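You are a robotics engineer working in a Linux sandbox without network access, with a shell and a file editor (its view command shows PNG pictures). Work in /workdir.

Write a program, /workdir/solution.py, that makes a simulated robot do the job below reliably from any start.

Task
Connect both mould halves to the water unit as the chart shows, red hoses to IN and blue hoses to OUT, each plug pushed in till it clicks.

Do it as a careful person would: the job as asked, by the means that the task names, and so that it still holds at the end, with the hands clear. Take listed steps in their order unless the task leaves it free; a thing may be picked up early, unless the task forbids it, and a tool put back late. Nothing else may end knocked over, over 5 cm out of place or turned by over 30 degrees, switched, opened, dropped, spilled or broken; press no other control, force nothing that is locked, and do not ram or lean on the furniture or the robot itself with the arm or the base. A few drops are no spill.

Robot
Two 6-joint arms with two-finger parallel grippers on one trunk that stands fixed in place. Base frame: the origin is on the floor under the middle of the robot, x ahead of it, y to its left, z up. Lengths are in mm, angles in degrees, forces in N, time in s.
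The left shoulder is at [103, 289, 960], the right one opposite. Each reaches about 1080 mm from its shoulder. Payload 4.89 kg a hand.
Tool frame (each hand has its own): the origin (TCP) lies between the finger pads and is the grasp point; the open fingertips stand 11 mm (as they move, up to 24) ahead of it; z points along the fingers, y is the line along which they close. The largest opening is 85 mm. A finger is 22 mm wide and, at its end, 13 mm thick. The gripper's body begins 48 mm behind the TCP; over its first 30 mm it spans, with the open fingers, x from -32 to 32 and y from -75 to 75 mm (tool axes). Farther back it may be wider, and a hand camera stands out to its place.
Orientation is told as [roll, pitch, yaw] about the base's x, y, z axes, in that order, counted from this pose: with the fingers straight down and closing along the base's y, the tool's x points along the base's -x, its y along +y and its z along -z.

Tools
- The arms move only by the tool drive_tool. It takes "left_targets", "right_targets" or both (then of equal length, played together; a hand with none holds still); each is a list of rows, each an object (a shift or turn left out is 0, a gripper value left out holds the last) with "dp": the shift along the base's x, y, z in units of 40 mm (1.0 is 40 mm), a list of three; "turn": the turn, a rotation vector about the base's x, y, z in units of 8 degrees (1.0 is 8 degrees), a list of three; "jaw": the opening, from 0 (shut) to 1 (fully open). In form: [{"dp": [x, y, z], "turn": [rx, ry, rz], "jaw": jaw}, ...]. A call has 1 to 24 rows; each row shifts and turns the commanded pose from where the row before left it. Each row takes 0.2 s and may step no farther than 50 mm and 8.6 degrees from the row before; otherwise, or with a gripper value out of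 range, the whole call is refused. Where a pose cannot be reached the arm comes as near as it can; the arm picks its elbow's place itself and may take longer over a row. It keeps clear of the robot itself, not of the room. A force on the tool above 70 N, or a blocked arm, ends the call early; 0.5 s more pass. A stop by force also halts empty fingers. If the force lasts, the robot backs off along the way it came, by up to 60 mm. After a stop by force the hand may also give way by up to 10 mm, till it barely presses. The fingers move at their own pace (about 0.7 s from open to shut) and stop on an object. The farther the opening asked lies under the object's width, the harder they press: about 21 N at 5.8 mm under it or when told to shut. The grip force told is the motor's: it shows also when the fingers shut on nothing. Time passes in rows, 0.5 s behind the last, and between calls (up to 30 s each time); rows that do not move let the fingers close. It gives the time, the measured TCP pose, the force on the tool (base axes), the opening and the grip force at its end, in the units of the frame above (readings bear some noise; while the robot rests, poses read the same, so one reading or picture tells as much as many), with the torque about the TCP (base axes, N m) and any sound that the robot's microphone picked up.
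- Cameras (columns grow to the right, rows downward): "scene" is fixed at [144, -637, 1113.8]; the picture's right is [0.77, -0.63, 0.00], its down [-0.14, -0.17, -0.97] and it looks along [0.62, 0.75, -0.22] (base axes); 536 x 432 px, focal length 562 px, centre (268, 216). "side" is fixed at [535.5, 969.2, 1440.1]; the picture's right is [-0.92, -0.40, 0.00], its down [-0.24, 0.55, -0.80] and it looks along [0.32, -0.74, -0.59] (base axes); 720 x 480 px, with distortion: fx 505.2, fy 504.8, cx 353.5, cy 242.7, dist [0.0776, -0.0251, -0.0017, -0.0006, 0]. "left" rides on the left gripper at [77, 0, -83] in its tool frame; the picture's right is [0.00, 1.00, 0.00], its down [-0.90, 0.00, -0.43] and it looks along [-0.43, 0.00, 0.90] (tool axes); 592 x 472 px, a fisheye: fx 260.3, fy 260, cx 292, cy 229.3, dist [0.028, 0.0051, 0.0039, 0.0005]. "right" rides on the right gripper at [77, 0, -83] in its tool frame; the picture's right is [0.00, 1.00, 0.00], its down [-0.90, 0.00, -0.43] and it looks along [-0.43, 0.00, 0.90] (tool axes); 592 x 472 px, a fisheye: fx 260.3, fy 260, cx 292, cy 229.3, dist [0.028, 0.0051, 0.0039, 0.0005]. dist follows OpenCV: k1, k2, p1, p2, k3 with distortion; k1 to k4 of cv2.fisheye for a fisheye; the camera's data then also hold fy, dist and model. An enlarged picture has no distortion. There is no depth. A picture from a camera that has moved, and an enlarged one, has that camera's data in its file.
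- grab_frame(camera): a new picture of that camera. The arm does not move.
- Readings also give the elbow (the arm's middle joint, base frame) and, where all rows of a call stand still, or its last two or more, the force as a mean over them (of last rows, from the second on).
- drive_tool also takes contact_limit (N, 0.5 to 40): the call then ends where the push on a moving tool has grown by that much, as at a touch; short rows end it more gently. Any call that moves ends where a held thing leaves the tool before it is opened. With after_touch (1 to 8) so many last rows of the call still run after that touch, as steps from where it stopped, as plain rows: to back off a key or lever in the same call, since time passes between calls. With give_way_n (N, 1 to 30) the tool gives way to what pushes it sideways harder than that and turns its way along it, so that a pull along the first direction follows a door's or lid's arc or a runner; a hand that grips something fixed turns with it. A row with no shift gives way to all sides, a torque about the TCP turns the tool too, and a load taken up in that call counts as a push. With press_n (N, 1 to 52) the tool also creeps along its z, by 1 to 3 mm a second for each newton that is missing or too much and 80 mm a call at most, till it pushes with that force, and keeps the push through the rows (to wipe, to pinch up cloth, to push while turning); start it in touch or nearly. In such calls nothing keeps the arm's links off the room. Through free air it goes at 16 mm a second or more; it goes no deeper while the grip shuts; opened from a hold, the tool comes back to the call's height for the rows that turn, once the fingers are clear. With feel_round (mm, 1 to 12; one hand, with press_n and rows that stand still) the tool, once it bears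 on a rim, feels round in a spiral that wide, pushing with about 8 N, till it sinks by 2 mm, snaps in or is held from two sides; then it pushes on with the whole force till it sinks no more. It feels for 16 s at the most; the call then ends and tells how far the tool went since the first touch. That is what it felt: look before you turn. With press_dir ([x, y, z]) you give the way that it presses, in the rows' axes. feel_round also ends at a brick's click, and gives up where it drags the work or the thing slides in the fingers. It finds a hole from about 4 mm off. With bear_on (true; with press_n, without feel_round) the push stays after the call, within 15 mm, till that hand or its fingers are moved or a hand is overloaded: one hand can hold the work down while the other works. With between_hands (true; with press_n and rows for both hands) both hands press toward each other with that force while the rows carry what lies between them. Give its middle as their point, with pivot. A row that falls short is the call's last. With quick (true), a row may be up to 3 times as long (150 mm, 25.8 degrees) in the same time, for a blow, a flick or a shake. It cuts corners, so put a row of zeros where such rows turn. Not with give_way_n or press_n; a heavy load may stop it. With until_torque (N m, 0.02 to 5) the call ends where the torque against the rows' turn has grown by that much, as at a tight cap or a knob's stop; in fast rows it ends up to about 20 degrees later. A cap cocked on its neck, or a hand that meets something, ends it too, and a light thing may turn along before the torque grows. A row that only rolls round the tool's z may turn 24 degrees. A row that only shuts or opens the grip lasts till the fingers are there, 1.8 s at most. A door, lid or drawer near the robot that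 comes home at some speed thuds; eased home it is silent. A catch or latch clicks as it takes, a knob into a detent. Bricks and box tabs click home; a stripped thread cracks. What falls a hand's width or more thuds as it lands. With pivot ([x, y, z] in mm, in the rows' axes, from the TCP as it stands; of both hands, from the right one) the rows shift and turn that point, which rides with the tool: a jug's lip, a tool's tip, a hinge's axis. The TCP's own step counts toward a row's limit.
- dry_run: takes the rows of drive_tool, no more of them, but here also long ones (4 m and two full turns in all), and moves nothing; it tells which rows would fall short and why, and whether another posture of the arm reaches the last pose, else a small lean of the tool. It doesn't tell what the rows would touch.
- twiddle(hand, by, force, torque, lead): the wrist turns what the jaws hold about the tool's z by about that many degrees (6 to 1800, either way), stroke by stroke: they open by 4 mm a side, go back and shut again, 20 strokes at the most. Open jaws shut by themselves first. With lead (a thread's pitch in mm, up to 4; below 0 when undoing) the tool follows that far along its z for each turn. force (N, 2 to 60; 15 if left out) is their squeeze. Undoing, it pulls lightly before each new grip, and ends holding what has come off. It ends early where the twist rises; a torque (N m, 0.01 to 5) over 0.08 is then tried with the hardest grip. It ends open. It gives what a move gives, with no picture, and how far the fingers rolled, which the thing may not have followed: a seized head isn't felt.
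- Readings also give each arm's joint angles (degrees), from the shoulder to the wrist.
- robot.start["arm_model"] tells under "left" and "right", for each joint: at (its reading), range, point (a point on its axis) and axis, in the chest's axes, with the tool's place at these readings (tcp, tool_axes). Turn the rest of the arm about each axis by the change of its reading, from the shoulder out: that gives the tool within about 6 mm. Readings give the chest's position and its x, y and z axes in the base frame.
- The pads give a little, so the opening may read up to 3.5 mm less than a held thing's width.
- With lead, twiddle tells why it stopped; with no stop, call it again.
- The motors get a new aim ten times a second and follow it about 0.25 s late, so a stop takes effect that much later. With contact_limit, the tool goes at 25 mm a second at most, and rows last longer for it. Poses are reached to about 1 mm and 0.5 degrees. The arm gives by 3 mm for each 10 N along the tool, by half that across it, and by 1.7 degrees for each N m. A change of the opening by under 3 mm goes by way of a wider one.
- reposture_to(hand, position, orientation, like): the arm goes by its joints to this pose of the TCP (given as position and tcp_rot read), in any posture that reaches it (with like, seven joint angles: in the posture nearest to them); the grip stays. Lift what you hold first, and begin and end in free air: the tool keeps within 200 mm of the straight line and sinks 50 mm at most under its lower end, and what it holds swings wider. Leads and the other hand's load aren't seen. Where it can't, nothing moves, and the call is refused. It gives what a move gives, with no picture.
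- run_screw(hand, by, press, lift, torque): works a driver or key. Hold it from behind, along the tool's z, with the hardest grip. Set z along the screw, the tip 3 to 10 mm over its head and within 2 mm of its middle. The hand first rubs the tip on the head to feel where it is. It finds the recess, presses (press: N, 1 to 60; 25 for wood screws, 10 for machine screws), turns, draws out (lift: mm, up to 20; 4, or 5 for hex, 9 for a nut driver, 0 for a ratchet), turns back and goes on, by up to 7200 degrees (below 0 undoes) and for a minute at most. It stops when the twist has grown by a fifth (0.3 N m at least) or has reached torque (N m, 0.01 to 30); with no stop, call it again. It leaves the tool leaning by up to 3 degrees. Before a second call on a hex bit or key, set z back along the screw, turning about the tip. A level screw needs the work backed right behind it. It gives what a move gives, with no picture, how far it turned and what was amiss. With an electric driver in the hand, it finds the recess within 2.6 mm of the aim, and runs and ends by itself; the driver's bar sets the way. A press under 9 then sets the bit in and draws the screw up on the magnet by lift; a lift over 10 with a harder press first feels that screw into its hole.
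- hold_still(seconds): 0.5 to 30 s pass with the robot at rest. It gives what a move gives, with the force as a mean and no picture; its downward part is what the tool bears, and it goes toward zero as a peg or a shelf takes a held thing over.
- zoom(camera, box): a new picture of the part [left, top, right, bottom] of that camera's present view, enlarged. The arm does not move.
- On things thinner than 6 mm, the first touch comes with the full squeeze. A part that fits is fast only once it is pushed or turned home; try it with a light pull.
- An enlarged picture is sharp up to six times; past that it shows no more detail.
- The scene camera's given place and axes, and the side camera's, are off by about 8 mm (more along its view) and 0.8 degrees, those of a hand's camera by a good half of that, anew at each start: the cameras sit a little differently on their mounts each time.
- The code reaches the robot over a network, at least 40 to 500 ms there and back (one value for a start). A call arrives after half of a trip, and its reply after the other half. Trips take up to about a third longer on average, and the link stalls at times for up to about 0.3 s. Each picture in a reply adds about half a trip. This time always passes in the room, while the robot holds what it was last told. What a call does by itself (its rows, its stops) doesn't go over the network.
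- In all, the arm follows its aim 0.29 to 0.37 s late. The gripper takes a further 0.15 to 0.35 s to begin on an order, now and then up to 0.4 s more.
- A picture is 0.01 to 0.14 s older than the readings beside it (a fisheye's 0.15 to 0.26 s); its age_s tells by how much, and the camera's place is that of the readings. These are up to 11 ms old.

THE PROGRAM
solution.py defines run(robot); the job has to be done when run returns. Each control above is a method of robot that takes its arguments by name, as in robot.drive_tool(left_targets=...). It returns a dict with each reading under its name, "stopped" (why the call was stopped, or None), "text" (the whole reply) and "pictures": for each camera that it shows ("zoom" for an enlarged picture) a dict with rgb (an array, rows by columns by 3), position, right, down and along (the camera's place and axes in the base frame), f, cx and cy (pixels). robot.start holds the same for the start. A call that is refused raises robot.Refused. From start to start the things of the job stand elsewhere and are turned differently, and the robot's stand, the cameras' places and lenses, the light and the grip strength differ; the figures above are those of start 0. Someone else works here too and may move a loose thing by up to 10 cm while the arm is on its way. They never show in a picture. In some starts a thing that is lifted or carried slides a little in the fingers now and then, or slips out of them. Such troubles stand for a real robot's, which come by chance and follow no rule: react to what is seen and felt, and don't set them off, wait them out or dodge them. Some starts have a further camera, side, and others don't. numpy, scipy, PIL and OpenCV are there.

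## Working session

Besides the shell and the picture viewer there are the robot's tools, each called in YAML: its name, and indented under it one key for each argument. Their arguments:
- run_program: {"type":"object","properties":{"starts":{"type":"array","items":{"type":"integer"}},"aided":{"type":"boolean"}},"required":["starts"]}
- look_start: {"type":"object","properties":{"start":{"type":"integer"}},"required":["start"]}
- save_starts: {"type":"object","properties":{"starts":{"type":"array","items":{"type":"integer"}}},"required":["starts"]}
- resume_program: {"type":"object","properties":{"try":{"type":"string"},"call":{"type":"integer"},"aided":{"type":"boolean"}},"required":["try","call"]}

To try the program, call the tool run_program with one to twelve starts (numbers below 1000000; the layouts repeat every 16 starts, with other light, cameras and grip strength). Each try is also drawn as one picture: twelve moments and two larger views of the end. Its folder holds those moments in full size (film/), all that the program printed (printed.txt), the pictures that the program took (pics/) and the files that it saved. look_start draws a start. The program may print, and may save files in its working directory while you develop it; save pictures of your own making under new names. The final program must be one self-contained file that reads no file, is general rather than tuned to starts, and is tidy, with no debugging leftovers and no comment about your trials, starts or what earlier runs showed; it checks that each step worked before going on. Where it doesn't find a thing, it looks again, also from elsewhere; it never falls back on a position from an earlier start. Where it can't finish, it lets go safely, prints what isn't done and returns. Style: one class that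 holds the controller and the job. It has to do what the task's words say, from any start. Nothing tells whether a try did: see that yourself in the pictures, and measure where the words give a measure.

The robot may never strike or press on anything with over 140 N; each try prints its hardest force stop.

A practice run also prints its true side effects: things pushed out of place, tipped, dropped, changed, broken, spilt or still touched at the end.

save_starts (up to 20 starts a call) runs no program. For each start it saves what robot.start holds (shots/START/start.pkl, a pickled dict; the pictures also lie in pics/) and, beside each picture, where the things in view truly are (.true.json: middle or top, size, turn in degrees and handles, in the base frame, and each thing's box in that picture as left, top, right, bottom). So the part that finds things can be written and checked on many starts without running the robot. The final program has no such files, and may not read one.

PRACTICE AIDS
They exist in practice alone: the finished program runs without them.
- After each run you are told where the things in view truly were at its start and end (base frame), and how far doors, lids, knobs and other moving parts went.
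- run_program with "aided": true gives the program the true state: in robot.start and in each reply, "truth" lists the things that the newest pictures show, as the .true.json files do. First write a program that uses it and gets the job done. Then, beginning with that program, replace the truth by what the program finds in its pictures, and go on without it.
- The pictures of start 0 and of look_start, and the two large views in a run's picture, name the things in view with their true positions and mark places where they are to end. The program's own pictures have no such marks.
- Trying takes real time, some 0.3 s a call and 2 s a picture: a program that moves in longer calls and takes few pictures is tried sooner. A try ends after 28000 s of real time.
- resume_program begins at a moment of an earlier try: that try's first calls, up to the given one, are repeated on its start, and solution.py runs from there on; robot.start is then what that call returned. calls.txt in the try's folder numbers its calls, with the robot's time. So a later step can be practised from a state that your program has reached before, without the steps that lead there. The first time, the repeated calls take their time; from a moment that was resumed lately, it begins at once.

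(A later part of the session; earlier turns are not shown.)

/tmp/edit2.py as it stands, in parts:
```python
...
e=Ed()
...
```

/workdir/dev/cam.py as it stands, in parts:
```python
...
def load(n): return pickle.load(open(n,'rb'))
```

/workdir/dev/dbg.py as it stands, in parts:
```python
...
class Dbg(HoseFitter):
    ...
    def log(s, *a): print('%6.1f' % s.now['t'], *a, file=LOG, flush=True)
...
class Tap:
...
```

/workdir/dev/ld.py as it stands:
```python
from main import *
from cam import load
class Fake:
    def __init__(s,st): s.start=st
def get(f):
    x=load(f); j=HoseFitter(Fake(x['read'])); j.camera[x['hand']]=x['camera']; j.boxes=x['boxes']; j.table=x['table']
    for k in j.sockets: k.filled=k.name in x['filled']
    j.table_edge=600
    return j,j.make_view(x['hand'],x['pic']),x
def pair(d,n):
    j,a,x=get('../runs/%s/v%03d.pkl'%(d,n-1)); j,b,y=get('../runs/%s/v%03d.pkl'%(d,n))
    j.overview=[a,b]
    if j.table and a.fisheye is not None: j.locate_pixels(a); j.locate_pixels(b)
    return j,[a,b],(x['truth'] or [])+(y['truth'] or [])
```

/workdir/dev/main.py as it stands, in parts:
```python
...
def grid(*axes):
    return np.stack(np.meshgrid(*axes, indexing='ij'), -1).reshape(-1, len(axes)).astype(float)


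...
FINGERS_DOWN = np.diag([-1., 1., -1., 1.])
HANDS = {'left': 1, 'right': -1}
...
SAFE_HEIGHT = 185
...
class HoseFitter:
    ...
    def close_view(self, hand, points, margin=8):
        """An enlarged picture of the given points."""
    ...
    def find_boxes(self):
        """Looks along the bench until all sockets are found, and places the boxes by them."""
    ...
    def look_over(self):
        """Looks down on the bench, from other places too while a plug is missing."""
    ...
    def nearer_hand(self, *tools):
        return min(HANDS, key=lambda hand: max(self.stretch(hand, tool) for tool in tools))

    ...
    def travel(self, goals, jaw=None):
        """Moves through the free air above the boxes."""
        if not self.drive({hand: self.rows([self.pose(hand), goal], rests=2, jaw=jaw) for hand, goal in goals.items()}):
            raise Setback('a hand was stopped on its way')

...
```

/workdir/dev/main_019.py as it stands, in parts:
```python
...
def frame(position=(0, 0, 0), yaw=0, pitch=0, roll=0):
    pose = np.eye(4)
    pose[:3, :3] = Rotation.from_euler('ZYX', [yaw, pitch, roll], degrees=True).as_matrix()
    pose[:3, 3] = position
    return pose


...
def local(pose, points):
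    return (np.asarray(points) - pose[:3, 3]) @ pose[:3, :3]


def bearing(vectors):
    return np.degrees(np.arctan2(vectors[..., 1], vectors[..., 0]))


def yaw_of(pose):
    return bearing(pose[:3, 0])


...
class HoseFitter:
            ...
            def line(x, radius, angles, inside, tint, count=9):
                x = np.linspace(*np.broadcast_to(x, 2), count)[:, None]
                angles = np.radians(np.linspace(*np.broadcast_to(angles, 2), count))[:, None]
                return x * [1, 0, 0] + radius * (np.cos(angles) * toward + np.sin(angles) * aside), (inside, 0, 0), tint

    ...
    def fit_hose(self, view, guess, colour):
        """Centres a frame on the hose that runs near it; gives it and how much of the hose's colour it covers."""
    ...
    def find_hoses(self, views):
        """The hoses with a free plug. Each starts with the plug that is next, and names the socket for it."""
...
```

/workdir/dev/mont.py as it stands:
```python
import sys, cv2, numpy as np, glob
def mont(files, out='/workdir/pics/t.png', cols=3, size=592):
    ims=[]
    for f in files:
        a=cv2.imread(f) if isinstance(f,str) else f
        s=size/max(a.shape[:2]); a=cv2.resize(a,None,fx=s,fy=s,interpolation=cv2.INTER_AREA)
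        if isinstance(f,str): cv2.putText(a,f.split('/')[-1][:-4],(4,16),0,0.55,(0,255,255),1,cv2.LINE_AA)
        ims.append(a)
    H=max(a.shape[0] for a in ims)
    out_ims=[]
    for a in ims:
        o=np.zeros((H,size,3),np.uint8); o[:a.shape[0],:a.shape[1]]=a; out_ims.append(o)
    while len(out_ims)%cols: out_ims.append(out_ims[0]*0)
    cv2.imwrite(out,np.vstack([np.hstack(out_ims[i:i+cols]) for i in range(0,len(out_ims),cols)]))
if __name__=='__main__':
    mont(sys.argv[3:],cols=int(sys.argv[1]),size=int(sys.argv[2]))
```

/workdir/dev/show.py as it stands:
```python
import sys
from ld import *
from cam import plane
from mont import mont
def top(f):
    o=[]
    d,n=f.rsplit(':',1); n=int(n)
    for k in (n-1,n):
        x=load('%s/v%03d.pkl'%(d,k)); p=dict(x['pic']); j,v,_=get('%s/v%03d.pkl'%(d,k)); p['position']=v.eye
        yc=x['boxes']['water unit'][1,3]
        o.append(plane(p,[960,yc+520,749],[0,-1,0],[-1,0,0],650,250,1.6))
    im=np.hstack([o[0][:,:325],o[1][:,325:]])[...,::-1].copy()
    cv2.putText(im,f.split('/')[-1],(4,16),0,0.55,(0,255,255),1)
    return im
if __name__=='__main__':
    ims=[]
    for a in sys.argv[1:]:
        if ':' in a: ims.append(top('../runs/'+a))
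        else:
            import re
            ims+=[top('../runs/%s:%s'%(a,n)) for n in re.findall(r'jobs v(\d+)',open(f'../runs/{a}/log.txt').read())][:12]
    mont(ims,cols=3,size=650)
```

View /workdir/pics/t71.png

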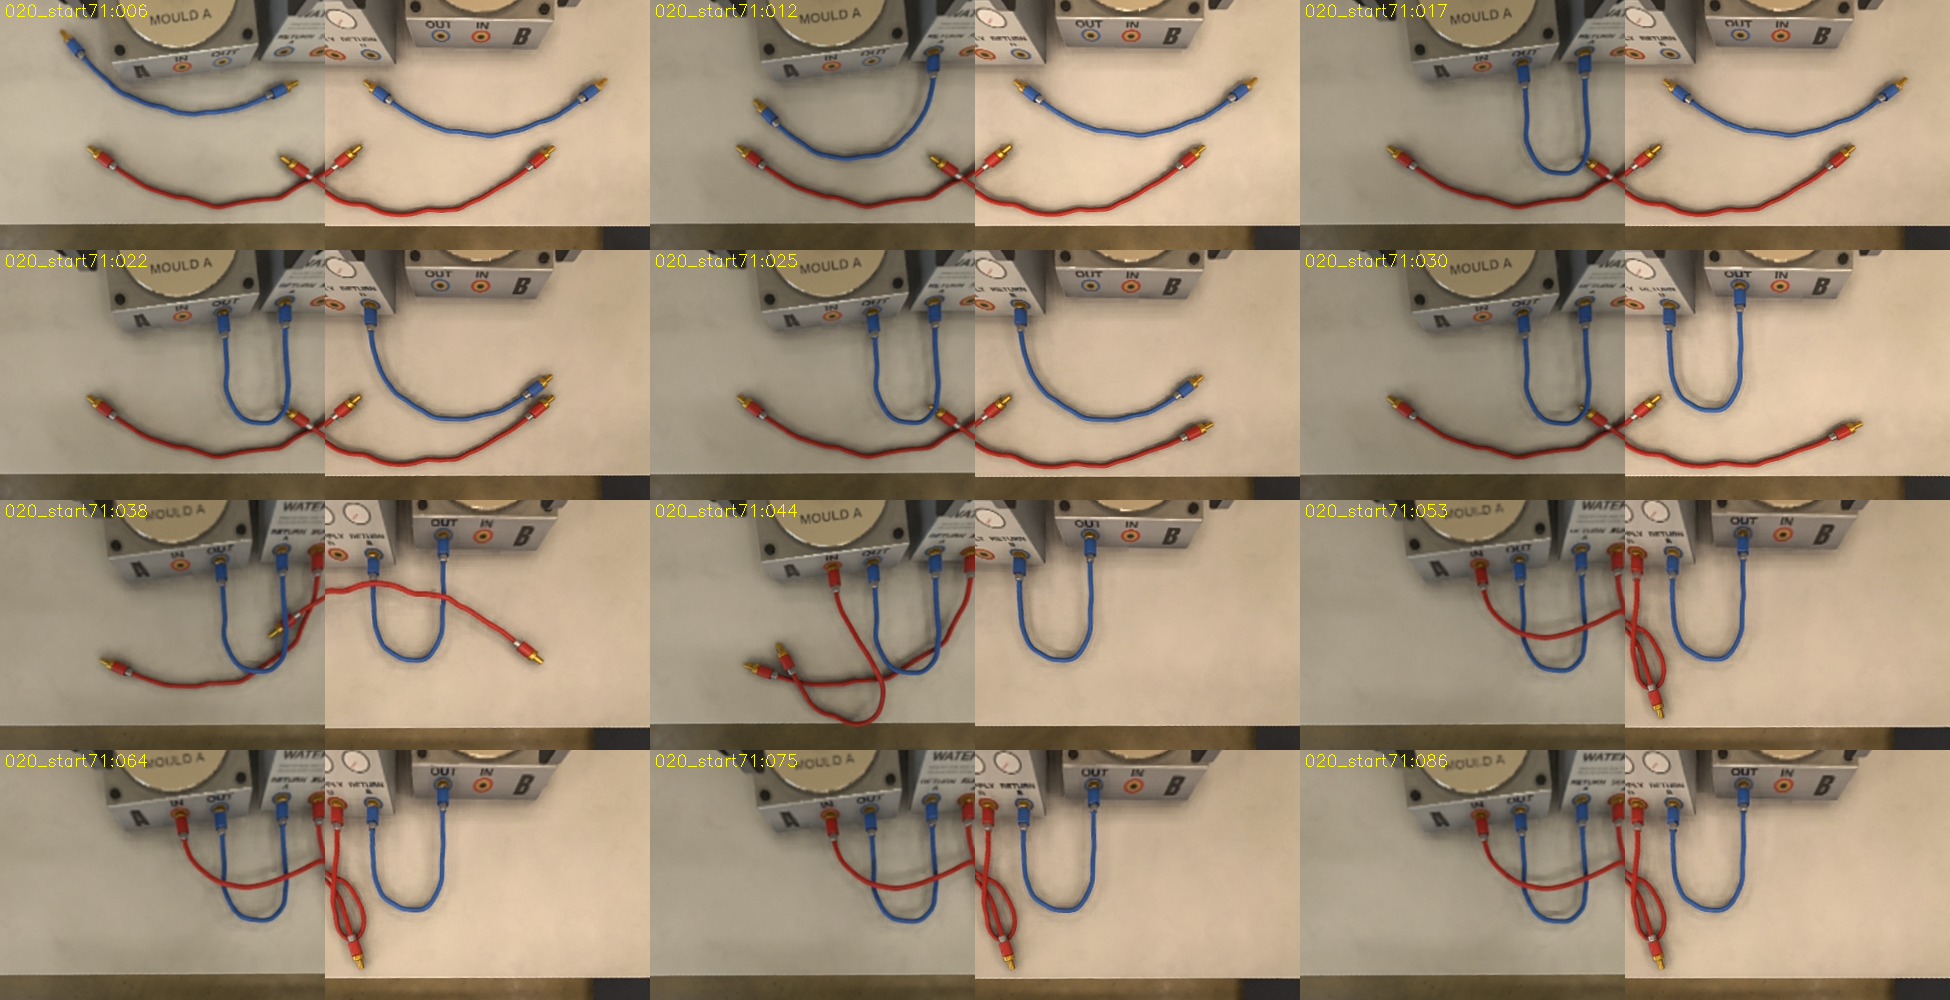

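View /workdir/pics/t79.png

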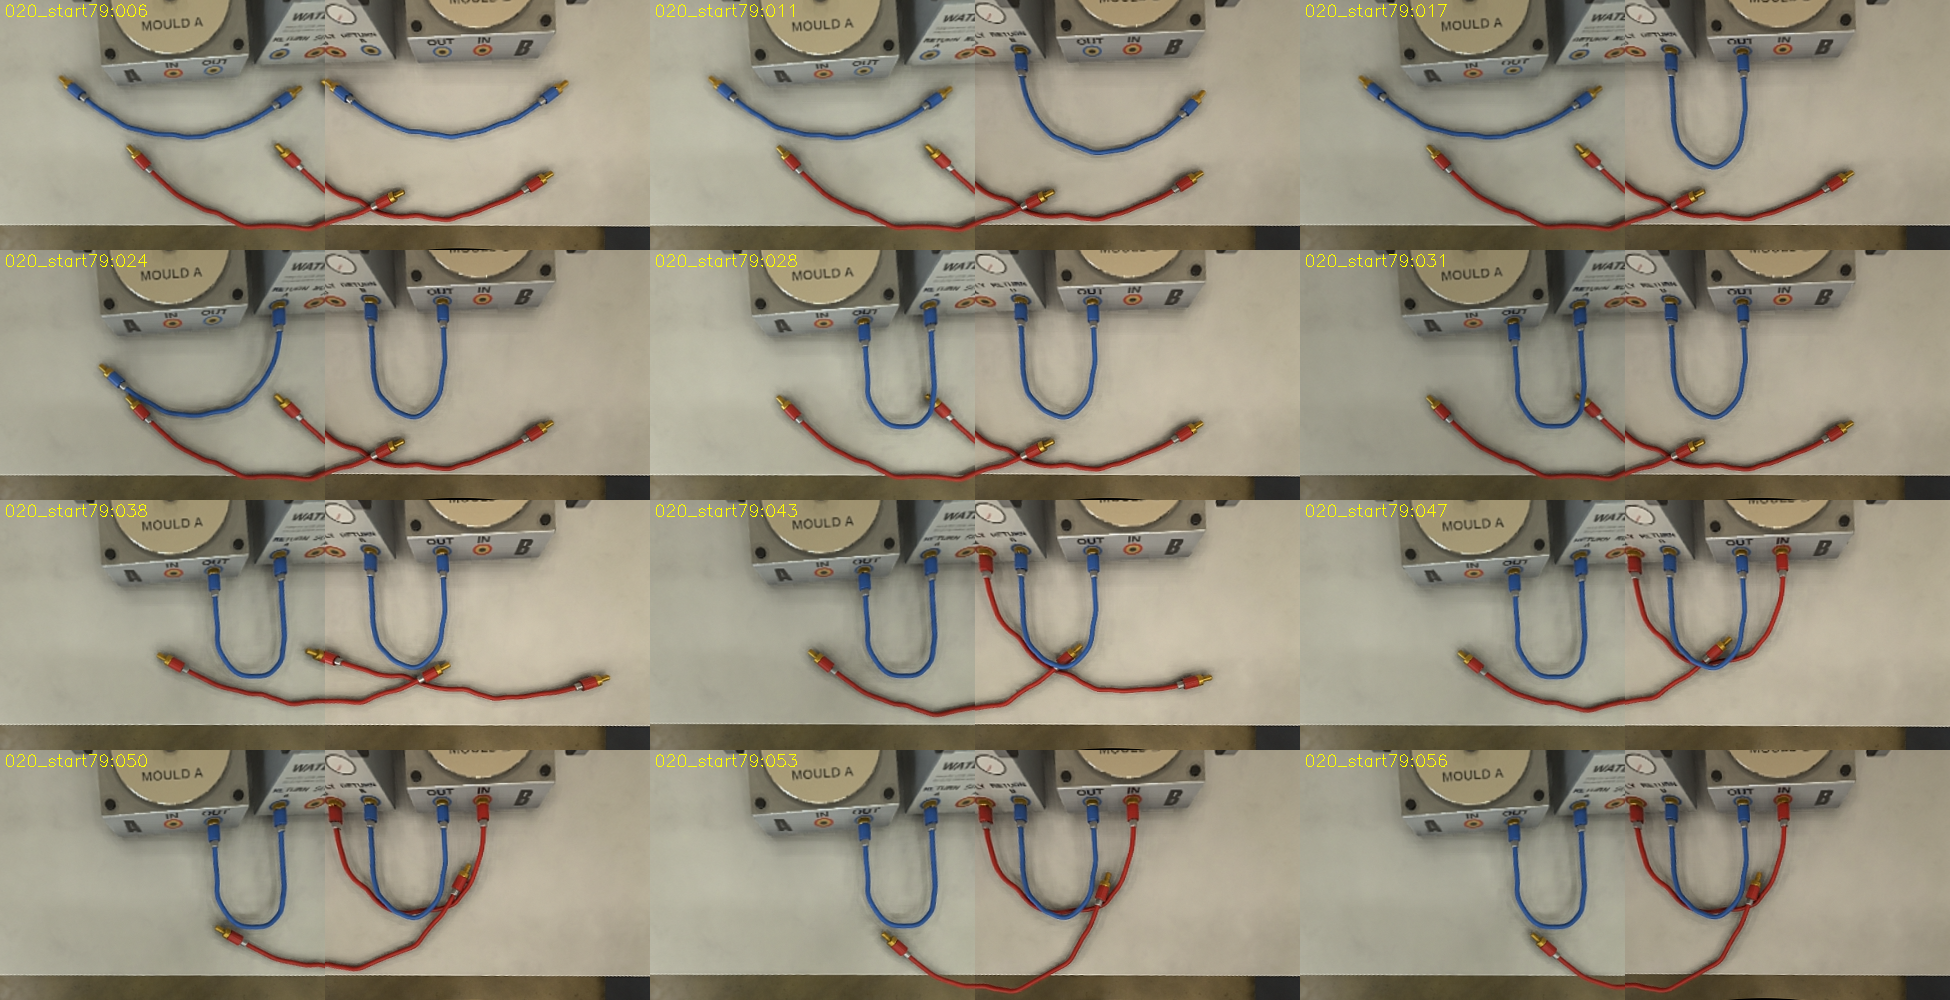

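```bash
cd /workdir/dev; python3 show.py 020_start79:63 020_start79:67 020_start79:74 $(grep -o "jobs v[0-9]*" ../runs/020_start79/log.txt | sed -n '18p;22p;30p' | sed 's/jobs v0*/020_start79:/'); cat t7.py; grep -E "jobs|CHOSE|SHIFT|SETBACK|regrasp" ../runs/020_start54/log.txt | cut -c1-200 | head -60
```

```text
import re,sys,time,glob,os
from ld import *
from cam import plane
from mont import mont
def draw(j,views,d,n,hoses,plan):
    yc=j.boxes['water unit'][1,3]; o=[]
    for k,v in zip((n-1,n),views):
        p=dict(load('../runs/%s/v%03d.pkl'%(d,k))['pic']); p['position']=v.eye
        o.append(plane(p,[960,yc+520,747],[0,-1,0],[-1,0,0],650,250,1.6))
    im=np.hstack([o[0][:,:325],o[1][:,325:]])[...,::-1].copy()
    px=lambda P:np.round(np.stack([(yc+520-P[...,1])/1.6,(960-P[...,0])/1.6],-1)).astype(np.int32)
    cv2.putText(im,'%s:%d %s'%(d[4:],n,hoses[0].socket.name),(4,16),0,0.55,(0,255,255),1)
    cv2.circle(im,tuple(px(hoses[0].plugs[0].pose[:3,3]).tolist()),20,(0,255,255),1)
    if plan:
        hand,g,m=plan
        for T,c in ((g.tool,(0,255,0)),(m@g.tool,(255,0,255))):
            for sgn in (1,-1):
                cv2.polylines(im,[px(place(T,[(x,sgn*(g.opening/2+y),20) for x,y in((-11,0),(11,0),(11,13),(-11,13))]))],True,c,1)
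        h=min(hoses,key=lambda h:np.linalg.norm(h.line-g.spot[:3,3],axis=1).min()+100*(h.colour!=g.colour))
        i=np.linalg.norm(h.line-g.spot[:3,3],axis=1).argmin()
        mv=place(m,g.spot[:3,3])-g.spot[:3,3]; mv[2]=yaw_of(m)
        cv2.polylines(im,[px(j.dragged(h.line,i,mv[None])[0])],False,(255,0,255),1)
    return im
if __name__=='__main__':
  ims=[]
  for d in sys.argv[1:]:
    d,_,sel=d.partition(':')
    ns=[int(n) for n in sel.split(',')] if sel else [int(n) for n in re.findall(r'jobs v(\d+)',open('../runs/%s/log.txt'%d).read())][:11]
    out=[]
    for n in ns:
        j,views,truth=pair(d,n); e=j.find_table_edge(views); j.table_edge=e
        import pickle; cf='/tmp/h_%s_%d.pkl'%(d,n)
        if os.path.exists(cf):
            hoses=pickle.load(open(cf,'rb'))
        else:
            hoses=j.find_hoses(views); pickle.dump(hoses,open(cf,'wb'))
        seen=sum(p.score>0 for h in hoses for p in h.plugs); free=sum(not s.filled for s in j.sockets)
        if not hoses: out.append('%d:none'%n); continue
        hoses.sort(key=lambda hose: (hose.loose, hose.colour!='blue', -hose.line[:, 0].mean()))
        p=hoses[0].plugs[0]; g=j.plan_grasp(p.pose,hoses[0].colour,TO_CONNECT,p.view,1)
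        tag='%d:e%d %d/%d %s'%(n,e,seen,free,hoses[0].socket.name)
        if sel or not(g.usable and p.score):
            t=time.time(); plan=j.plan_shift(hoses); tag+=' SHIFT%s %.1fs'%('' if plan else ' none',time.time()-t)
            ims.append(draw(j,views,d,n,hoses,plan))
        out.append(tag)
    print(d,' | '.join(out),flush=True)
  import pickle; pickle.dump(ims,open('/tmp/ims.pkl','wb'))
  mont(ims[:18],cols=3,size=650)
   9.2 jobs v006 SUPPLY A [[710, 163, -58, 97], [726, 555, 48, 98]] | SUPPLY B [[778, 141, 52, 99], [766, -254, -52, 99]] | RETURN A [[826, 238, -48, 91], [799, 578, 56, 85]] | RETURN B [[817, 80, 54,
   9.2 CHOSE left blue way C at [813.4, 74.8] yaw 45 lean [-25.0, 0.0] open 31 room 10.2 merit 25.3 True
  25.0  regrasp v007 way C at [810.7, 71.4] yaw 48 lean [-25.0, 0.0] open 31 room 9.9 merit 25.2 True
  67.4 jobs v011 SUPPLY A [[709, 163, -56, 95], [726, 553, 48, 99]] | SUPPLY B [[777, 140, 48, 99], [766, -253, -56, 99]] | RETURN A [[825, 238, -48, 90], [799, 577, 56, 86]] | OUT B [[758, -158, -56,
  67.4 CHOSE left blue way C at [754.3, -152.6] yaw -56 lean [-25.0, 0.0] open 28 room 46.3 merit 26.0 True
  82.8  regrasp v012 way C at [750.9, -152.6] yaw -56 lean [-25.0, 0.0] open 28 room 49.2 merit 26.0 True
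 127.5 jobs v015 SUPPLY A [[710, 162, -58, 95], [725, 554, 48, 99]] | SUPPLY B [[777, 141, 50, 79], [766, -254, -54, 99]] | RETURN A [[825, 238, -48, 87], [799, 577, 56, 86]]
 127.5 CHOSE left blue way C at [820.9, 242.3] yaw -39 lean [-25.0, 0.0] open 31 room 11.0 merit 25.3 True
 140.4  regrasp v016 way C at [821.2, 243.7] yaw -38 lean [-25.0, 0.0] open 31 room 12.5 merit 25.3 True
 179.4 jobs v019 SUPPLY A [[709, 162, -60, 94], [726, 553, 48, 99]] | SUPPLY B [[778, 142, 50, 80], [765, -253, -54, 100]] | OUT A [[757, 527, 52, 97]]
 179.4 CHOSE left blue way C at [752.9, 522.6] yaw 52 lean [-25.0, 0.0] open 23 room 47.7 merit 24.0 True
 192.9  regrasp v020 way C at [754.9, 524.4] yaw 52 lean [-25.0, 0.0] open 23 room 45.4 merit 24.0 True
 243.9 jobs v024 SUPPLY A [[709, 163, -58, 96], [726, 555, 50, 99]] | SUPPLY B [[778, 142, 50, 82], [766, -255, -54, 100]]
 243.9 CHOSE left red way C at [774.1, 137.2] yaw 85 lean [-25.0, 0.0] open 38 room 23.1 merit 20.9 True
 256.8  regrasp v025 way C at [773.1, 133.2] yaw 51 lean [-25.0, 0.0] open 28 room 47.5 merit 5.0 False
 256.8  SETBACK Setback('there is no room for the fingers')
 276.1 jobs v027 SUPPLY A [[710, 165, -56, 96], [725, 554, 48, 99]] | SUPPLY B [[778, 143, 48, 81], [766, -253, -56, 100]]
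 276.1  SHIFT [0.0, 40.0, 0.0] 20.0
 276.1 CHOSE left red way P at [773.7, 138.9] yaw 83 lean [-25.0, -0.0] open 38 room 24.1 merit 19.3 True
 291.9  regrasp v032 way P at [772.8, 133.1] yaw 51 lean [-25.0, 0.0] open 28 room 48.2 merit 5.0 False
 291.9  SETBACK Setback('there is no room for the fingers')
 311.4 jobs v034 SUPPLY A [[710, 163, -58, 96], [725, 554, 48, 99]] | SUPPLY B [[779, 142, 50, 84], [766, -253, -54, 99]]
 311.4 CHOSE left red way C at [775.0, 137.3] yaw 85 lean [-25.0, 0.0] open 38 room 22.1 merit 18.0 True
 324.4  regrasp v039 way C at [772.8, 132.8] yaw 86 lean [-25.0, -0.0] open 38 room 24.2 merit 5.2 False
 324.4  SETBACK Setback('there is no room for the fingers')
 343.6 jobs v041 SUPPLY A [[711, 162, -54, 95], [725, 555, 50, 97]] | SUPPLY B [[779, 140, 48, 80], [766, -254, -56, 100]]
 343.6  SHIFT [0.0, 40.0, 0.0] 20.0
 343.6 CHOSE left red way P at [774.5, 135.9] yaw 83 lean [-25.0, -0.0] open 38 room 23.4 merit 15.3 True
 360.1  regrasp v046 way P at [772.6, 133.4] yaw 86 lean [-25.0, 0.0] open 38 room 24.4 merit 6.1 False
 360.1  SETBACK Setback('there is no room for the fingers')
 380.1 jobs v048 SUPPLY A [[711, 164, -54, 96], [724, 553, 50, 98]] | SUPPLY B [[779, 143, 48, 82], [766, -254, -54, 99]]
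 380.1 CHOSE left red way C at [774.6, 138.1] yaw 83 lean [-25.0, -0.0] open 38 room 23.2 merit 19.4 True
 393.1  regrasp v053 way C at [773.1, 133.0] yaw 51 lean [-25.0, 0.0] open 28 room 47.8 merit 5.0 False
 393.1  SETBACK Setback('there is no room for the fingers')
 412.4 jobs v055 SUPPLY A [[709, 163, -58, 94], [725, 554, 48, 98]] | SUPPLY B [[777, 141, 50, 84], [766, -254, -54, 100]]
 412.4  SHIFT [40.0, 20.0, 0.0] 20.0
 412.4 CHOSE left red way H at [724.7, 70.4] yaw 62 lean [0.0, 0.0] open 12 room 74.9 merit 19.1 True
 428.5  regrasp v060 way H at [724.7, 70.4] yaw 62 lean [0.0, 0.0] open 12 room 74.9 merit 18.0 True
 458.4 jobs v062 SUPPLY A [[709, 163, -54, 97], [725, 553, 48, 99]] | SUPPLY B [[799, 169, 62, 99], [764, -253, -72, 100]]
 458.4 CHOSE left red way C at [705.5, 167.8] yaw -54 lean [-25.0, 0.0] open 28 room 109.1 merit 26.0 True
 471.6  regrasp v063 way C at [704.2, 166.8] yaw -55 lean [-25.0, 0.0] open 28 room 109.9 merit 26.0 True
 514.0 jobs v066 IN A [[712, 531, 64, 99]] | SUPPLY B [[800, 169, 64, 98], [765, -252, -72, 100]]
 514.0 CHOSE left red way C at [709.5, 525.6] yaw 64 lean [-25.0, -0.0] open 28 room 79.0 merit 26.0 True
 527.0  regrasp v067 way C at [710.3, 528.1] yaw 65 lean [-25.0, 0.0] open 28 room 77.1 merit 26.0 True
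 572.4 jobs v071 SUPPLY B [[799, 169, 62, 99], [764, -251, -74, 98]]
 572.4 CHOSE left red way C at [796.5, 164.1] yaw 62 lean [-25.0, 0.0] open 28 room 13.4 merit 26.0 True
 584.4  regrasp v072 way C at [795.7, 161.2] yaw 63 lean [-25.0, 0.0] open 28 room 13.5 merit 26.0 True
 624.0 jobs v075 IN B [[744, -152, -58, 100]]
 624.0 CHOSE right red way C at [741.3, -147.1] yaw -58 lean [-25.0, 0.0] open 28 room 57.9 merit 26.0 True
 635.1  regrasp v076 way C at [741.6, -147.7] yaw -57 lean [-25.0, -0.0] open 28 room 58.8 merit 26.0 True
 681.7 jobs v080 
```

View /workdir/pics/t.png

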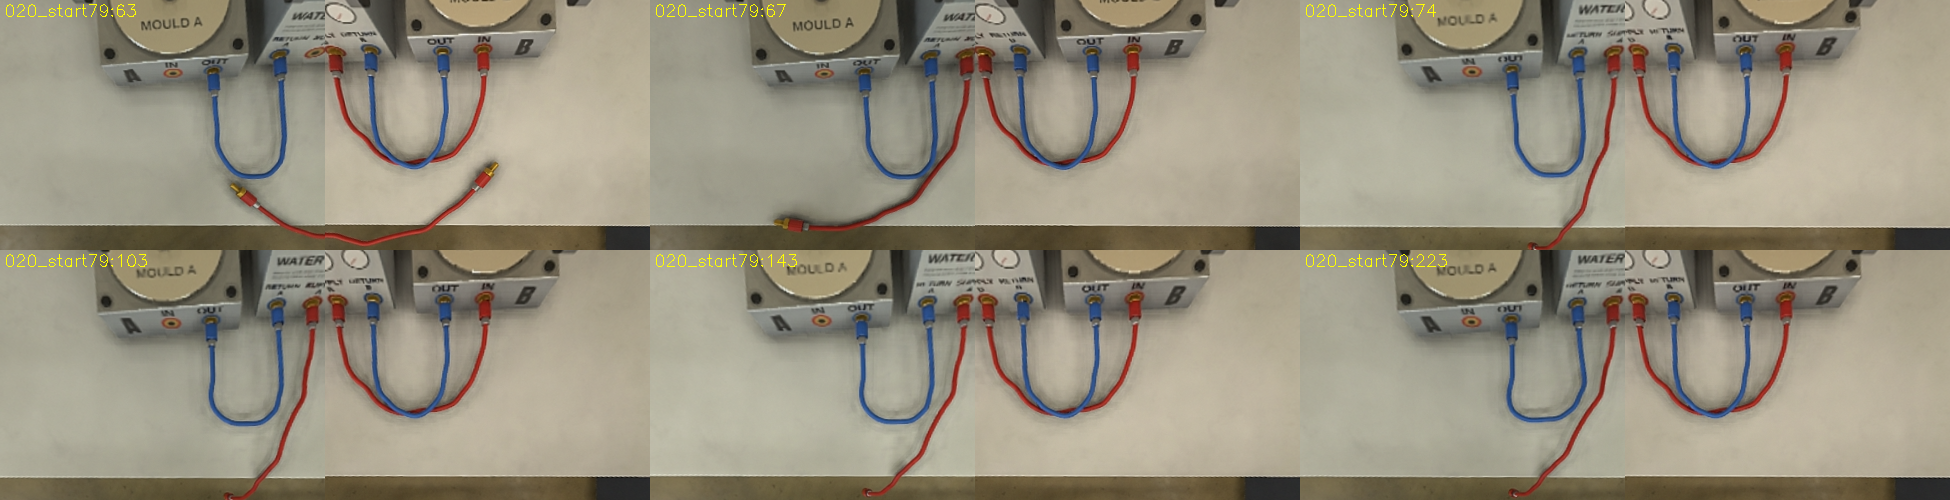

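```bash
cd /workdir/dev
ls ../runs | grep -E "start(1|7|13|15|17|23|29|31|33|45|49|55|61|63|65|71|77|79|81|8|56|72)$" | tr '\n' ' '
cat > t11.py <<'E'
import re,sys,pickle,os
from ld import *
def hoses_of(d,n):
    j,views,truth=pair(d,n); cf='/tmp/h_%s_%d.pkl'%(d,n)
    if os.path.exists(cf): hoses=pickle.load(open(cf,'rb'))
    else: hoses=j.find_hoses(views); pickle.dump(hoses,open(cf,'wb'))
    return j,views,hoses
def prof(j,views,h,idx):
    out=[]
    for i in idx:
        a=h.line[min(i+2,len(h.line)-1)]-h.line[max(i-2,0)]; g=frame(h.line[i],bearing(a*np.sign(a[1])))
        f=[j.fit_hose(v,g,h.colour) for v in views]
        y=[local(g,p[:3,3])[1] for p,_ in f]; e=[local(g,v.eye) for v in views]
        k=e[0][1]/e[0][2]-e[1][1]/e[1][2]
        out.append((y[1]-y[0],k,yaw_of(g),min(q for _,q in f)))
    return np.array(out)
if __name__=='__main__':
  for d in sys.argv[1:]:
    n=int(re.findall(r'jobs v(\d+)',open('../runs/%s/log.txt'%d).read())[0])
    j,views,hoses=hoses_of(d,n)
    for a in hoses:
        for b in hoses:
            if a is b: continue
            D=np.linalg.norm((a.line[:,None]-b.line[None])[...,:2],axis=-1)
            if D.min()<8:
                i=D.min(1).argmin(); idx=[k for k in range(i-4,i+32,2) if 0<=k<len(a.line)]
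                P=prof(j,views,a,idx)
                print(d,a.socket.name,'x',b.socket.name,'i',i,'yaw %.0f k %.2f'%(P[idx.index(i),2],P[idx.index(i),1]),'d',np.round(P[:,0],1).tolist(),'k_end %.2f'%P[-1,1])
E
python3 t11.py 019_start55 020_start71 016_start7 019_start63 020_start79 016_start15 019_start49 020_start65 019_start61 020_start72
```

```text
007_start17 007_start23 008_start29 008_start31 009_start1 013_start1 013_start13 013_start15 013_start7 013_start8 016_start1 016_start13 016_start15 016_start7 016_start8 017_start33 017_start45 018_start33 018_start45 019_start49 019_start55 019_start56 019_start61 019_start63 020_start65 020_start71 020_start72 020_start77 020_start79 020_start81 019_start55 SUPPLY A x SUPPLY B i 11 yaw 115 k -0.55 d [1.8, 2.8, 3.0, 3.5, 5.3, 4.9, 2.4, 1.9, 2.2, 2.9, 3.2, 3.1, 0.3, -1.4, -1.4, -0.1, -0.1, -1.2] k_end 0.41
019_start55 SUPPLY B x SUPPLY A i 8 yaw 56 k 0.73 d [-5.2, 0.6, -0.5, 1.7, 1.1, 0.2, -0.2, -0.5, -1.3, -1.8, -1.6, -0.8, 0.1, 0.8, -0.1, -0.9, -0.5, 1.0] k_end -0.43
020_start71 SUPPLY A x SUPPLY B i 11 yaw 119 k -0.64 d [-0.4, 1.4, 2.7, 3.4, 3.7, 3.5, 4.1, 4.2, 4.5, 4.1, 4.0, 3.9, 3.7, 3.6, 3.2, 3.3, 3.4, 3.4] k_end 0.45
020_start71 SUPPLY B x SUPPLY A i 8 yaw 56 k 0.73 d [-0.4, 8.6, 6.6, 9.5, 8.6, 7.5, 6.4, 5.7, 6.4, 6.5, 5.8, 5.4, 5.0, 4.9, 5.3, 5.5, 5.5, 5.6] k_end -0.42
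016_start7 SUPPLY A x SUPPLY B i 11 yaw 120 k -0.66 d [-3.6, -2.3, -1.8, -0.7, -0.1, -0.6, -0.3, -0.1, -0.2, -0.5, -0.8, -0.9, -1.1, -1.0, -0.8, -0.9, -1.4, -1.5] k_end 0.40
016_start7 SUPPLY B x SUPPLY A i 8 yaw 59 k 0.68 d [-2.4, -1.6, 3.4, 7.0, 6.3, 5.1, 2.9, 2.3, 3.2, 3.5, 2.5, 1.9, 1.4, 1.3, 1.9, 2.4, 2.4, 1.8] k_end -0.44
019_start63 SUPPLY A x SUPPLY B i 7 yaw 116 k -0.59 d [3.1, 2.7, 1.5, 2.4, 3.4, 4.2, 4.5, 4.8, 5.0, 4.4, 4.3, 4.2, 4.5, 4.5, 4.2, 1.8, 0.8, 0.7] k_end 0.51
019_start63 SUPPLY B x SUPPLY A i 23 yaw 70 k 0.42 d [2.2, 1.9, 3.5, 3.0, 3.8, 5.0, 4.7, 3.9, 3.5, 4.8, 6.6, 6.8, 7.1, 7.3, 7.3, 6.8, 6.1, 5.4] k_end -0.48
020_start79 SUPPLY A x SUPPLY B i 8 yaw 117 k -0.57 d [4.6, 2.2, -0.3, -1.1, -0.4, 0.0, 0.5, 0.7, -0.8, -1.9, -1.8, -1.7, -1.4, -1.3, -3.6, -6.4, -6.8, -6.1] k_end 0.67
020_start79 SUPPLY B x SUPPLY A i 23 yaw 67 k 0.53 d [-3.4, -3.4, -0.8, -2.4, -1.8, -0.4, 0.0, -1.1, -1.2, -0.4, 1.3, 2.2, 2.4, 3.0, 3.0, 2.4, 1.9, 1.2] k_end -0.49
016_start15 SUPPLY A x SUPPLY B i 7 yaw 113 k -0.54 d [-3.9, 4.4, -0.4, -3.1, -1.3, -0.8, -1.1, -0.7, 0.8, 2.2, 1.8, 2.1, 1.8, 1.7, 2.2, 2.6, 2.8, 2.8] k_end 0.50
016_start15 SUPPLY B x SUPPLY A i 21 yaw 67 k 0.50 d [1.1, 1.8, 3.3, 1.8, 1.0, 0.7, 0.6, 0.4, 0.4, 0.3, 0.7, 0.6, 0.3, 0.6, 0.7, 0.2, -1.0, -2.2] k_end -0.68
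019_start61 SUPPLY B x RETURN B i 31 yaw 106 k -0.39 d [1.1, 0.6, -0.2, -0.7, -0.0, 1.1, 1.9, 2.8, 3.5, 3.5, 2.8, 1.5, 0.3, 0.7, 7.2, 0.1, -3.8] k_end -1.10
019_start61 RETURN B x SUPPLY B i 53 yaw 144 k -1.10 d [3.7, -3.2, -5.8] k_end -1.10
```

```bash
cd /workdir/dev; cat > x4.py <<'E'

def run(robot):
    tap = Tap(robot); job = Dbg(tap); tap.job = job
    job.find_boxes(); hoses = job.look_over()
    spots = []
    for i, a in enumerate(hoses):
        for b in hoses[:i]:
            D = np.linalg.norm((a.line[:, None] - b.line[None])[..., :2], axis=-1)
            if D.min() < 8: spots.append(a.line[D.min(1).argmin()])
    for p in spots:
        for hand in HANDS: job.close_view(hand, p + grid((-20, 20), (-20, 20), (0,)))
    for p in spots:
        hand = job.nearer_hand(frame(p) @ FINGERS_DOWN)
        other = next(name for name in HANDS if name != hand)
        job.travel({other: frame((520, 480 * HANDS[other], job.table + 330)) @ FINGERS_DOWN})
        for dx, dy in ((60, 0), (-50, 0)):
            job.travel({hand: frame((p[0] + dx, p[1] + dy, job.table + SAFE_HEIGHT)) @ FINGERS_DOWN})
            job.close_view(hand, p + grid((-20, 20), (-20, 20), (0,)))
    print(len(spots), job.n)
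E
cat main.py dbg.py x4.py > ../solution.py
```

```text
(no output)
```

run_program:
  starts: [71,79,7,15,55,63]
  aided: true

```text
start 71: the program ran to its end; ended at 21 s after 15 calls; force stops 0; side effects: none; picture: runs/021_start71/film.png
truly, at the start (base frame, mm): red hose middle [653.0, 303.0, 745.0]; red hose plug middle [712.0, 106.0, 749.0], turned -141.0 degrees; red hose plug middle [709.0, 502.0, 749.0], turned -37.0 degrees; blue hose middle [804.0, 392.0, 745.0]; blue hose plug middle [815.0, 214.0, 749.0], turned -155.0 degrees; blue hose plug middle [890.0, 547.0, 749.0], turned -51.0 degrees; red hose middle [643.0, -8.0, 747.0]; red hose plug middle [692.0, 192.0, 750.0], turned -37.0 degrees; red hose plug middle [710.0, -203.0, 749.0], turned -140.0 degrees; blue hose middle [767.0, -115.0, 745.0]; blue hose plug middle [817.0, 56.0, 749.0], turned -38.0 degrees; blue hose plug middle [818.0, -285.0, 749.0], turned -142.0 degrees
truly, at the end (base frame, mm): red hose middle [653.0, 303.0, 745.0]; red hose plug middle [712.0, 106.0, 749.0], turned -141.0 degrees; red hose plug middle [709.0, 502.0, 749.0], turned -37.0 degrees; blue hose middle [804.0, 392.0, 745.0]; blue hose plug middle [815.0, 214.0, 749.0], turned -155.0 degrees; blue hose plug middle [890.0, 547.0, 749.0], turned -51.0 degrees; red hose middle [643.0, -8.0, 747.0]; red hose plug middle [692.0, 192.0, 750.0], turned -37.0 degrees; red hose plug middle [710.0, -203.0, 749.0], turned -140.0 degrees; blue hose middle [767.0, -115.0, 745.0]; blue hose plug middle [817.0, 56.0, 749.0], turned -38.0 degrees; blue hose plug middle [818.0, -285.0, 749.0], turned -142.0 degrees; water unit middle [948.0, 140.0, 805.0], turned -90.0 degrees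; mould half middle [927.0, 377.0, 780.0], turned -83.0 degrees
1 10

start 79: the program ran to its end; ended at 21 s after 15 calls; force stops 0; side effects: none; picture: runs/021_start79/film.png
truly, at the start (base frame, mm): red hose middle [621.0, 201.0, 746.0]; red hose plug middle [643.0, -5.0, 750.0], turned -153.0 degrees; red hose plug middle [708.0, 389.0, 749.0], turned -47.0 degrees; blue hose middle [763.0, 327.0, 745.0]; blue hose plug middle [806.0, 154.0, 749.0], turned -144.0 degrees; blue hose plug middle [820.0, 495.0, 749.0], turned -40.0 degrees; red hose middle [635.0, -41.0, 745.0]; red hose plug middle [711.0, 151.0, 749.0], turned -44.0 degrees; red hose plug middle [671.0, -243.0, 749.0], turned -148.0 degrees; blue hose middle [765.0, -96.0, 745.0]; blue hose plug middle [817.0, 75.0, 749.0], turned -38.0 degrees; blue hose plug middle [814.0, -267.0, 749.0], turned -142.0 degrees
truly, at the end (base frame, mm): red hose middle [621.0, 201.0, 746.0]; red hose plug middle [643.0, -5.0, 750.0], turned -153.0 degrees; red hose plug middle [708.0, 389.0, 749.0], turned -47.0 degrees; blue hose middle [763.0, 327.0, 745.0]; blue hose plug middle [806.0, 154.0, 749.0], turned -144.0 degrees; blue hose plug middle [820.0, 495.0, 749.0], turned -40.0 degrees; red hose middle [635.0, -41.0, 745.0]; red hose plug middle [711.0, 151.0, 749.0], turned -44.0 degrees; red hose plug middle [671.0, -243.0, 749.0], turned -148.0 degrees; blue hose middle [765.0, -96.0, 745.0]; blue hose plug middle [817.0, 75.0, 749.0], turned -38.0 degrees; blue hose plug middle [814.0, -267.0, 749.0], turned -142.0 degrees; water unit middle [951.0, 98.0, 805.0], turned -88.0 degrees; mould half middle [954.0, -145.0, 780.0], turned -88.0 degrees
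1 10

start 7: the program ran to its end; ended at 22 s after 15 calls; force stops 0; side effects: none; picture: runs/021_start7/film.png
truly, at the start (base frame, mm): red hose middle [653.0, 304.0, 745.0]; red hose plug middle [712.0, 107.0, 749.0], turned -141.0 degrees; red hose plug middle [708.0, 502.0, 749.0], turned -37.0 degrees; blue hose middle [804.0, 392.0, 745.0]; blue hose plug middle [815.0, 214.0, 749.0], turned -155.0 degrees; blue hose plug middle [890.0, 548.0, 749.0], turned -51.0 degrees; red hose middle [643.0, -7.0, 747.0]; red hose plug middle [692.0, 192.0, 750.0], turned -37.0 degrees; red hose plug middle [710.0, -203.0, 749.0], turned -140.0 degrees; blue hose middle [767.0, -114.0, 745.0]; blue hose plug middle [817.0, 57.0, 749.0], turned -38.0 degrees; blue hose plug middle [818.0, -285.0, 749.0], turned -142.0 degrees; mould half middle [927.0, 377.0, 780.0], turned -83.0 degrees
truly, at the end (base frame, mm): red hose middle [653.0, 304.0, 745.0]; red hose plug middle [712.0, 107.0, 749.0], turned -141.0 degrees; red hose plug middle [708.0, 502.0, 749.0], turned -37.0 degrees; blue hose middle [804.0, 392.0, 745.0]; blue hose plug middle [815.0, 214.0, 749.0], turned -155.0 degrees; blue hose plug middle [890.0, 548.0, 749.0], turned -51.0 degrees; red hose middle [643.0, -7.0, 747.0]; red hose plug middle [692.0, 192.0, 750.0], turned -37.0 degrees; red hose plug middle [710.0, -203.0, 749.0], turned -140.0 degrees; blue hose middle [767.0, -114.0, 745.0]; blue hose plug middle [817.0, 57.0, 749.0], turned -38.0 degrees; blue hose plug middle [818.0, -285.0, 749.0], turned -142.0 degrees; water unit middle [948.0, 140.0, 805.0], turned -90.0 degrees; mould half middle [927.0, 377.0, 780.0], turned -83.0 degrees
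1 10

start 15: the program ran to its end; ended at 22 s after 15 calls; force stops 0; side effects: none; picture: runs/021_start15/film.png
truly, at the start (base frame, mm): red hose middle [621.0, 201.0, 746.0]; red hose plug middle [643.0, -5.0, 750.0], turned -153.0 degrees; red hose plug middle [708.0, 389.0, 749.0], turned -47.0 degrees; blue hose middle [763.0, 327.0, 745.0]; blue hose plug middle [806.0, 154.0, 749.0], turned -144.0 degrees; blue hose plug middle [820.0, 495.0, 749.0], turned -40.0 degrees; red hose middle [635.0, -41.0, 745.0]; red hose plug middle [711.0, 151.0, 749.0], turned -44.0 degrees; red hose plug middle [671.0, -243.0, 749.0], turned -148.0 degrees; blue hose middle [765.0, -96.0, 745.0]; blue hose plug middle [817.0, 75.0, 749.0], turned -38.0 degrees; blue hose plug middle [814.0, -267.0, 749.0], turned -142.0 degrees
truly, at the end (base frame, mm): red hose middle [621.0, 201.0, 746.0]; red hose plug middle [643.0, -5.0, 750.0], turned -153.0 degrees; red hose plug middle [708.0, 389.0, 749.0], turned -47.0 degrees; blue hose middle [763.0, 327.0, 745.0]; blue hose plug middle [806.0, 154.0, 749.0], turned -144.0 degrees; blue hose plug middle [820.0, 495.0, 749.0], turned -40.0 degrees; red hose middle [635.0, -41.0, 745.0]; red hose plug middle [711.0, 151.0, 749.0], turned -44.0 degrees; red hose plug middle [671.0, -243.0, 749.0], turned -148.0 degrees; blue hose middle [765.0, -96.0, 745.0]; blue hose plug middle [817.0, 75.0, 749.0], turned -38.0 degrees; blue hose plug middle [814.0, -267.0, 749.0], turned -142.0 degrees; water unit middle [951.0, 98.0, 805.0], turned -88.0 degrees; mould half middle [954.0, -145.0, 780.0], turned -88.0 degrees
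1 10

start 55: the program ran to its end; ended at 19 s after 15 calls; force stops 0; side effects: none; picture: runs/021_start55/film.png
truly, at the start (base frame, mm): red hose middle [653.0, 303.0, 745.0]; red hose plug middle [712.0, 106.0, 749.0], turned -141.0 degrees; red hose plug middle [709.0, 502.0, 749.0], turned -37.0 degrees; blue hose middle [804.0, 392.0, 745.0]; blue hose plug middle [815.0, 214.0, 749.0], turned -155.0 degrees; blue hose plug middle [890.0, 547.0, 749.0], turned -51.0 degrees; red hose middle [643.0, -8.0, 747.0]; red hose plug middle [692.0, 192.0, 750.0], turned -37.0 degrees; red hose plug middle [710.0, -203.0, 749.0], turned -140.0 degrees; blue hose middle [767.0, -115.0, 745.0]; blue hose plug middle [817.0, 56.0, 749.0], turned -38.0 degrees; blue hose plug middle [818.0, -285.0, 749.0], turned -142.0 degrees
truly, at the end (base frame, mm): red hose middle [653.0, 303.0, 745.0]; red hose plug middle [712.0, 106.0, 749.0], turned -141.0 degrees; red hose plug middle [709.0, 502.0, 749.0], turned -37.0 degrees; blue hose middle [804.0, 392.0, 745.0]; blue hose plug middle [815.0, 214.0, 749.0], turned -155.0 degrees; blue hose plug middle [890.0, 547.0, 749.0], turned -51.0 degrees; red hose middle [643.0, -8.0, 747.0]; red hose plug middle [692.0, 192.0, 750.0], turned -37.0 degrees; red hose plug middle [710.0, -203.0, 749.0], turned -140.0 degrees; blue hose middle [767.0, -115.0, 745.0]; blue hose plug middle [817.0, 56.0, 749.0], turned -38.0 degrees; blue hose plug middle [818.0, -285.0, 749.0], turned -142.0 degrees; water unit middle [948.0, 140.0, 805.0], turned -90.0 degrees; mould half middle [927.0, 377.0, 780.0], turned -83.0 degrees
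1 10

start 63: the program ran to its end; ended at 20 s after 15 calls; force stops 0; side effects: none; picture: runs/021_start63/film.png
truly, at the start (base frame, mm): red hose middle [621.0, 202.0, 746.0]; red hose plug middle [643.0, -4.0, 750.0], turned -153.0 degrees; red hose plug middle [707.0, 389.0, 749.0], turned -47.0 degrees; blue hose middle [763.0, 327.0, 745.0]; blue hose plug middle [806.0, 154.0, 749.0], turned -144.0 degrees; blue hose plug middle [820.0, 496.0, 749.0], turned -40.0 degrees; red hose middle [635.0, -40.0, 745.0]; red hose plug middle [711.0, 151.0, 749.0], turned -44.0 degrees; red hose plug middle [671.0, -243.0, 749.0], turned -148.0 degrees; blue hose middle [765.0, -96.0, 745.0]; blue hose plug middle [817.0, 75.0, 749.0], turned -38.0 degrees; blue hose plug middle [814.0, -267.0, 749.0], turned -142.0 degrees; mould half middle [919.0, 336.0, 780.0], turned -86.0 degrees
truly, at the end (base frame, mm): red hose middle [621.0, 202.0, 746.0]; red hose plug middle [643.0, -4.0, 750.0], turned -153.0 degrees; red hose plug middle [707.0, 389.0, 749.0], turned -47.0 degrees; blue hose middle [763.0, 327.0, 745.0]; blue hose plug middle [806.0, 154.0, 749.0], turned -144.0 degrees; blue hose plug middle [820.0, 496.0, 749.0], turned -40.0 degrees; red hose middle [635.0, -40.0, 745.0]; red hose plug middle [711.0, 151.0, 749.0], turned -44.0 degrees; red hose plug middle [671.0, -243.0, 749.0], turned -148.0 degrees; blue hose middle [765.0, -96.0, 745.0]; blue hose plug middle [817.0, 75.0, 749.0], turned -38.0 degrees; blue hose plug middle [814.0, -267.0, 749.0], turned -142.0 degrees; water unit middle [951.0, 99.0, 805.0], turned -88.0 degrees; mould half middle [954.0, -145.0, 780.0], turned -88.0 degrees
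1 10
```

```bash
cd /workdir/dev; python3 - <<'E'
from ld import *
rows=[]
for s in (71,7,55,79,15,63):
    rows.append(np.hstack([cv2.resize(load('../runs/021_start%d/v%03d.pkl'%(s,n))['pic']['rgb'],(300,300),interpolation=cv2.INTER_AREA) for n in (7,8,9,10)]))
im=np.vstack([np.hstack([rows[0],rows[3]]),np.hstack([rows[1],rows[4]]),np.hstack([rows[2],rows[5]])])
cv2.imwrite('../pics/t.png',cv2.resize(im[...,::-1],None,fx=0.8,fy=0.8,interpolation=cv2.INTER_AREA))
E
```

```text
(no output)
```

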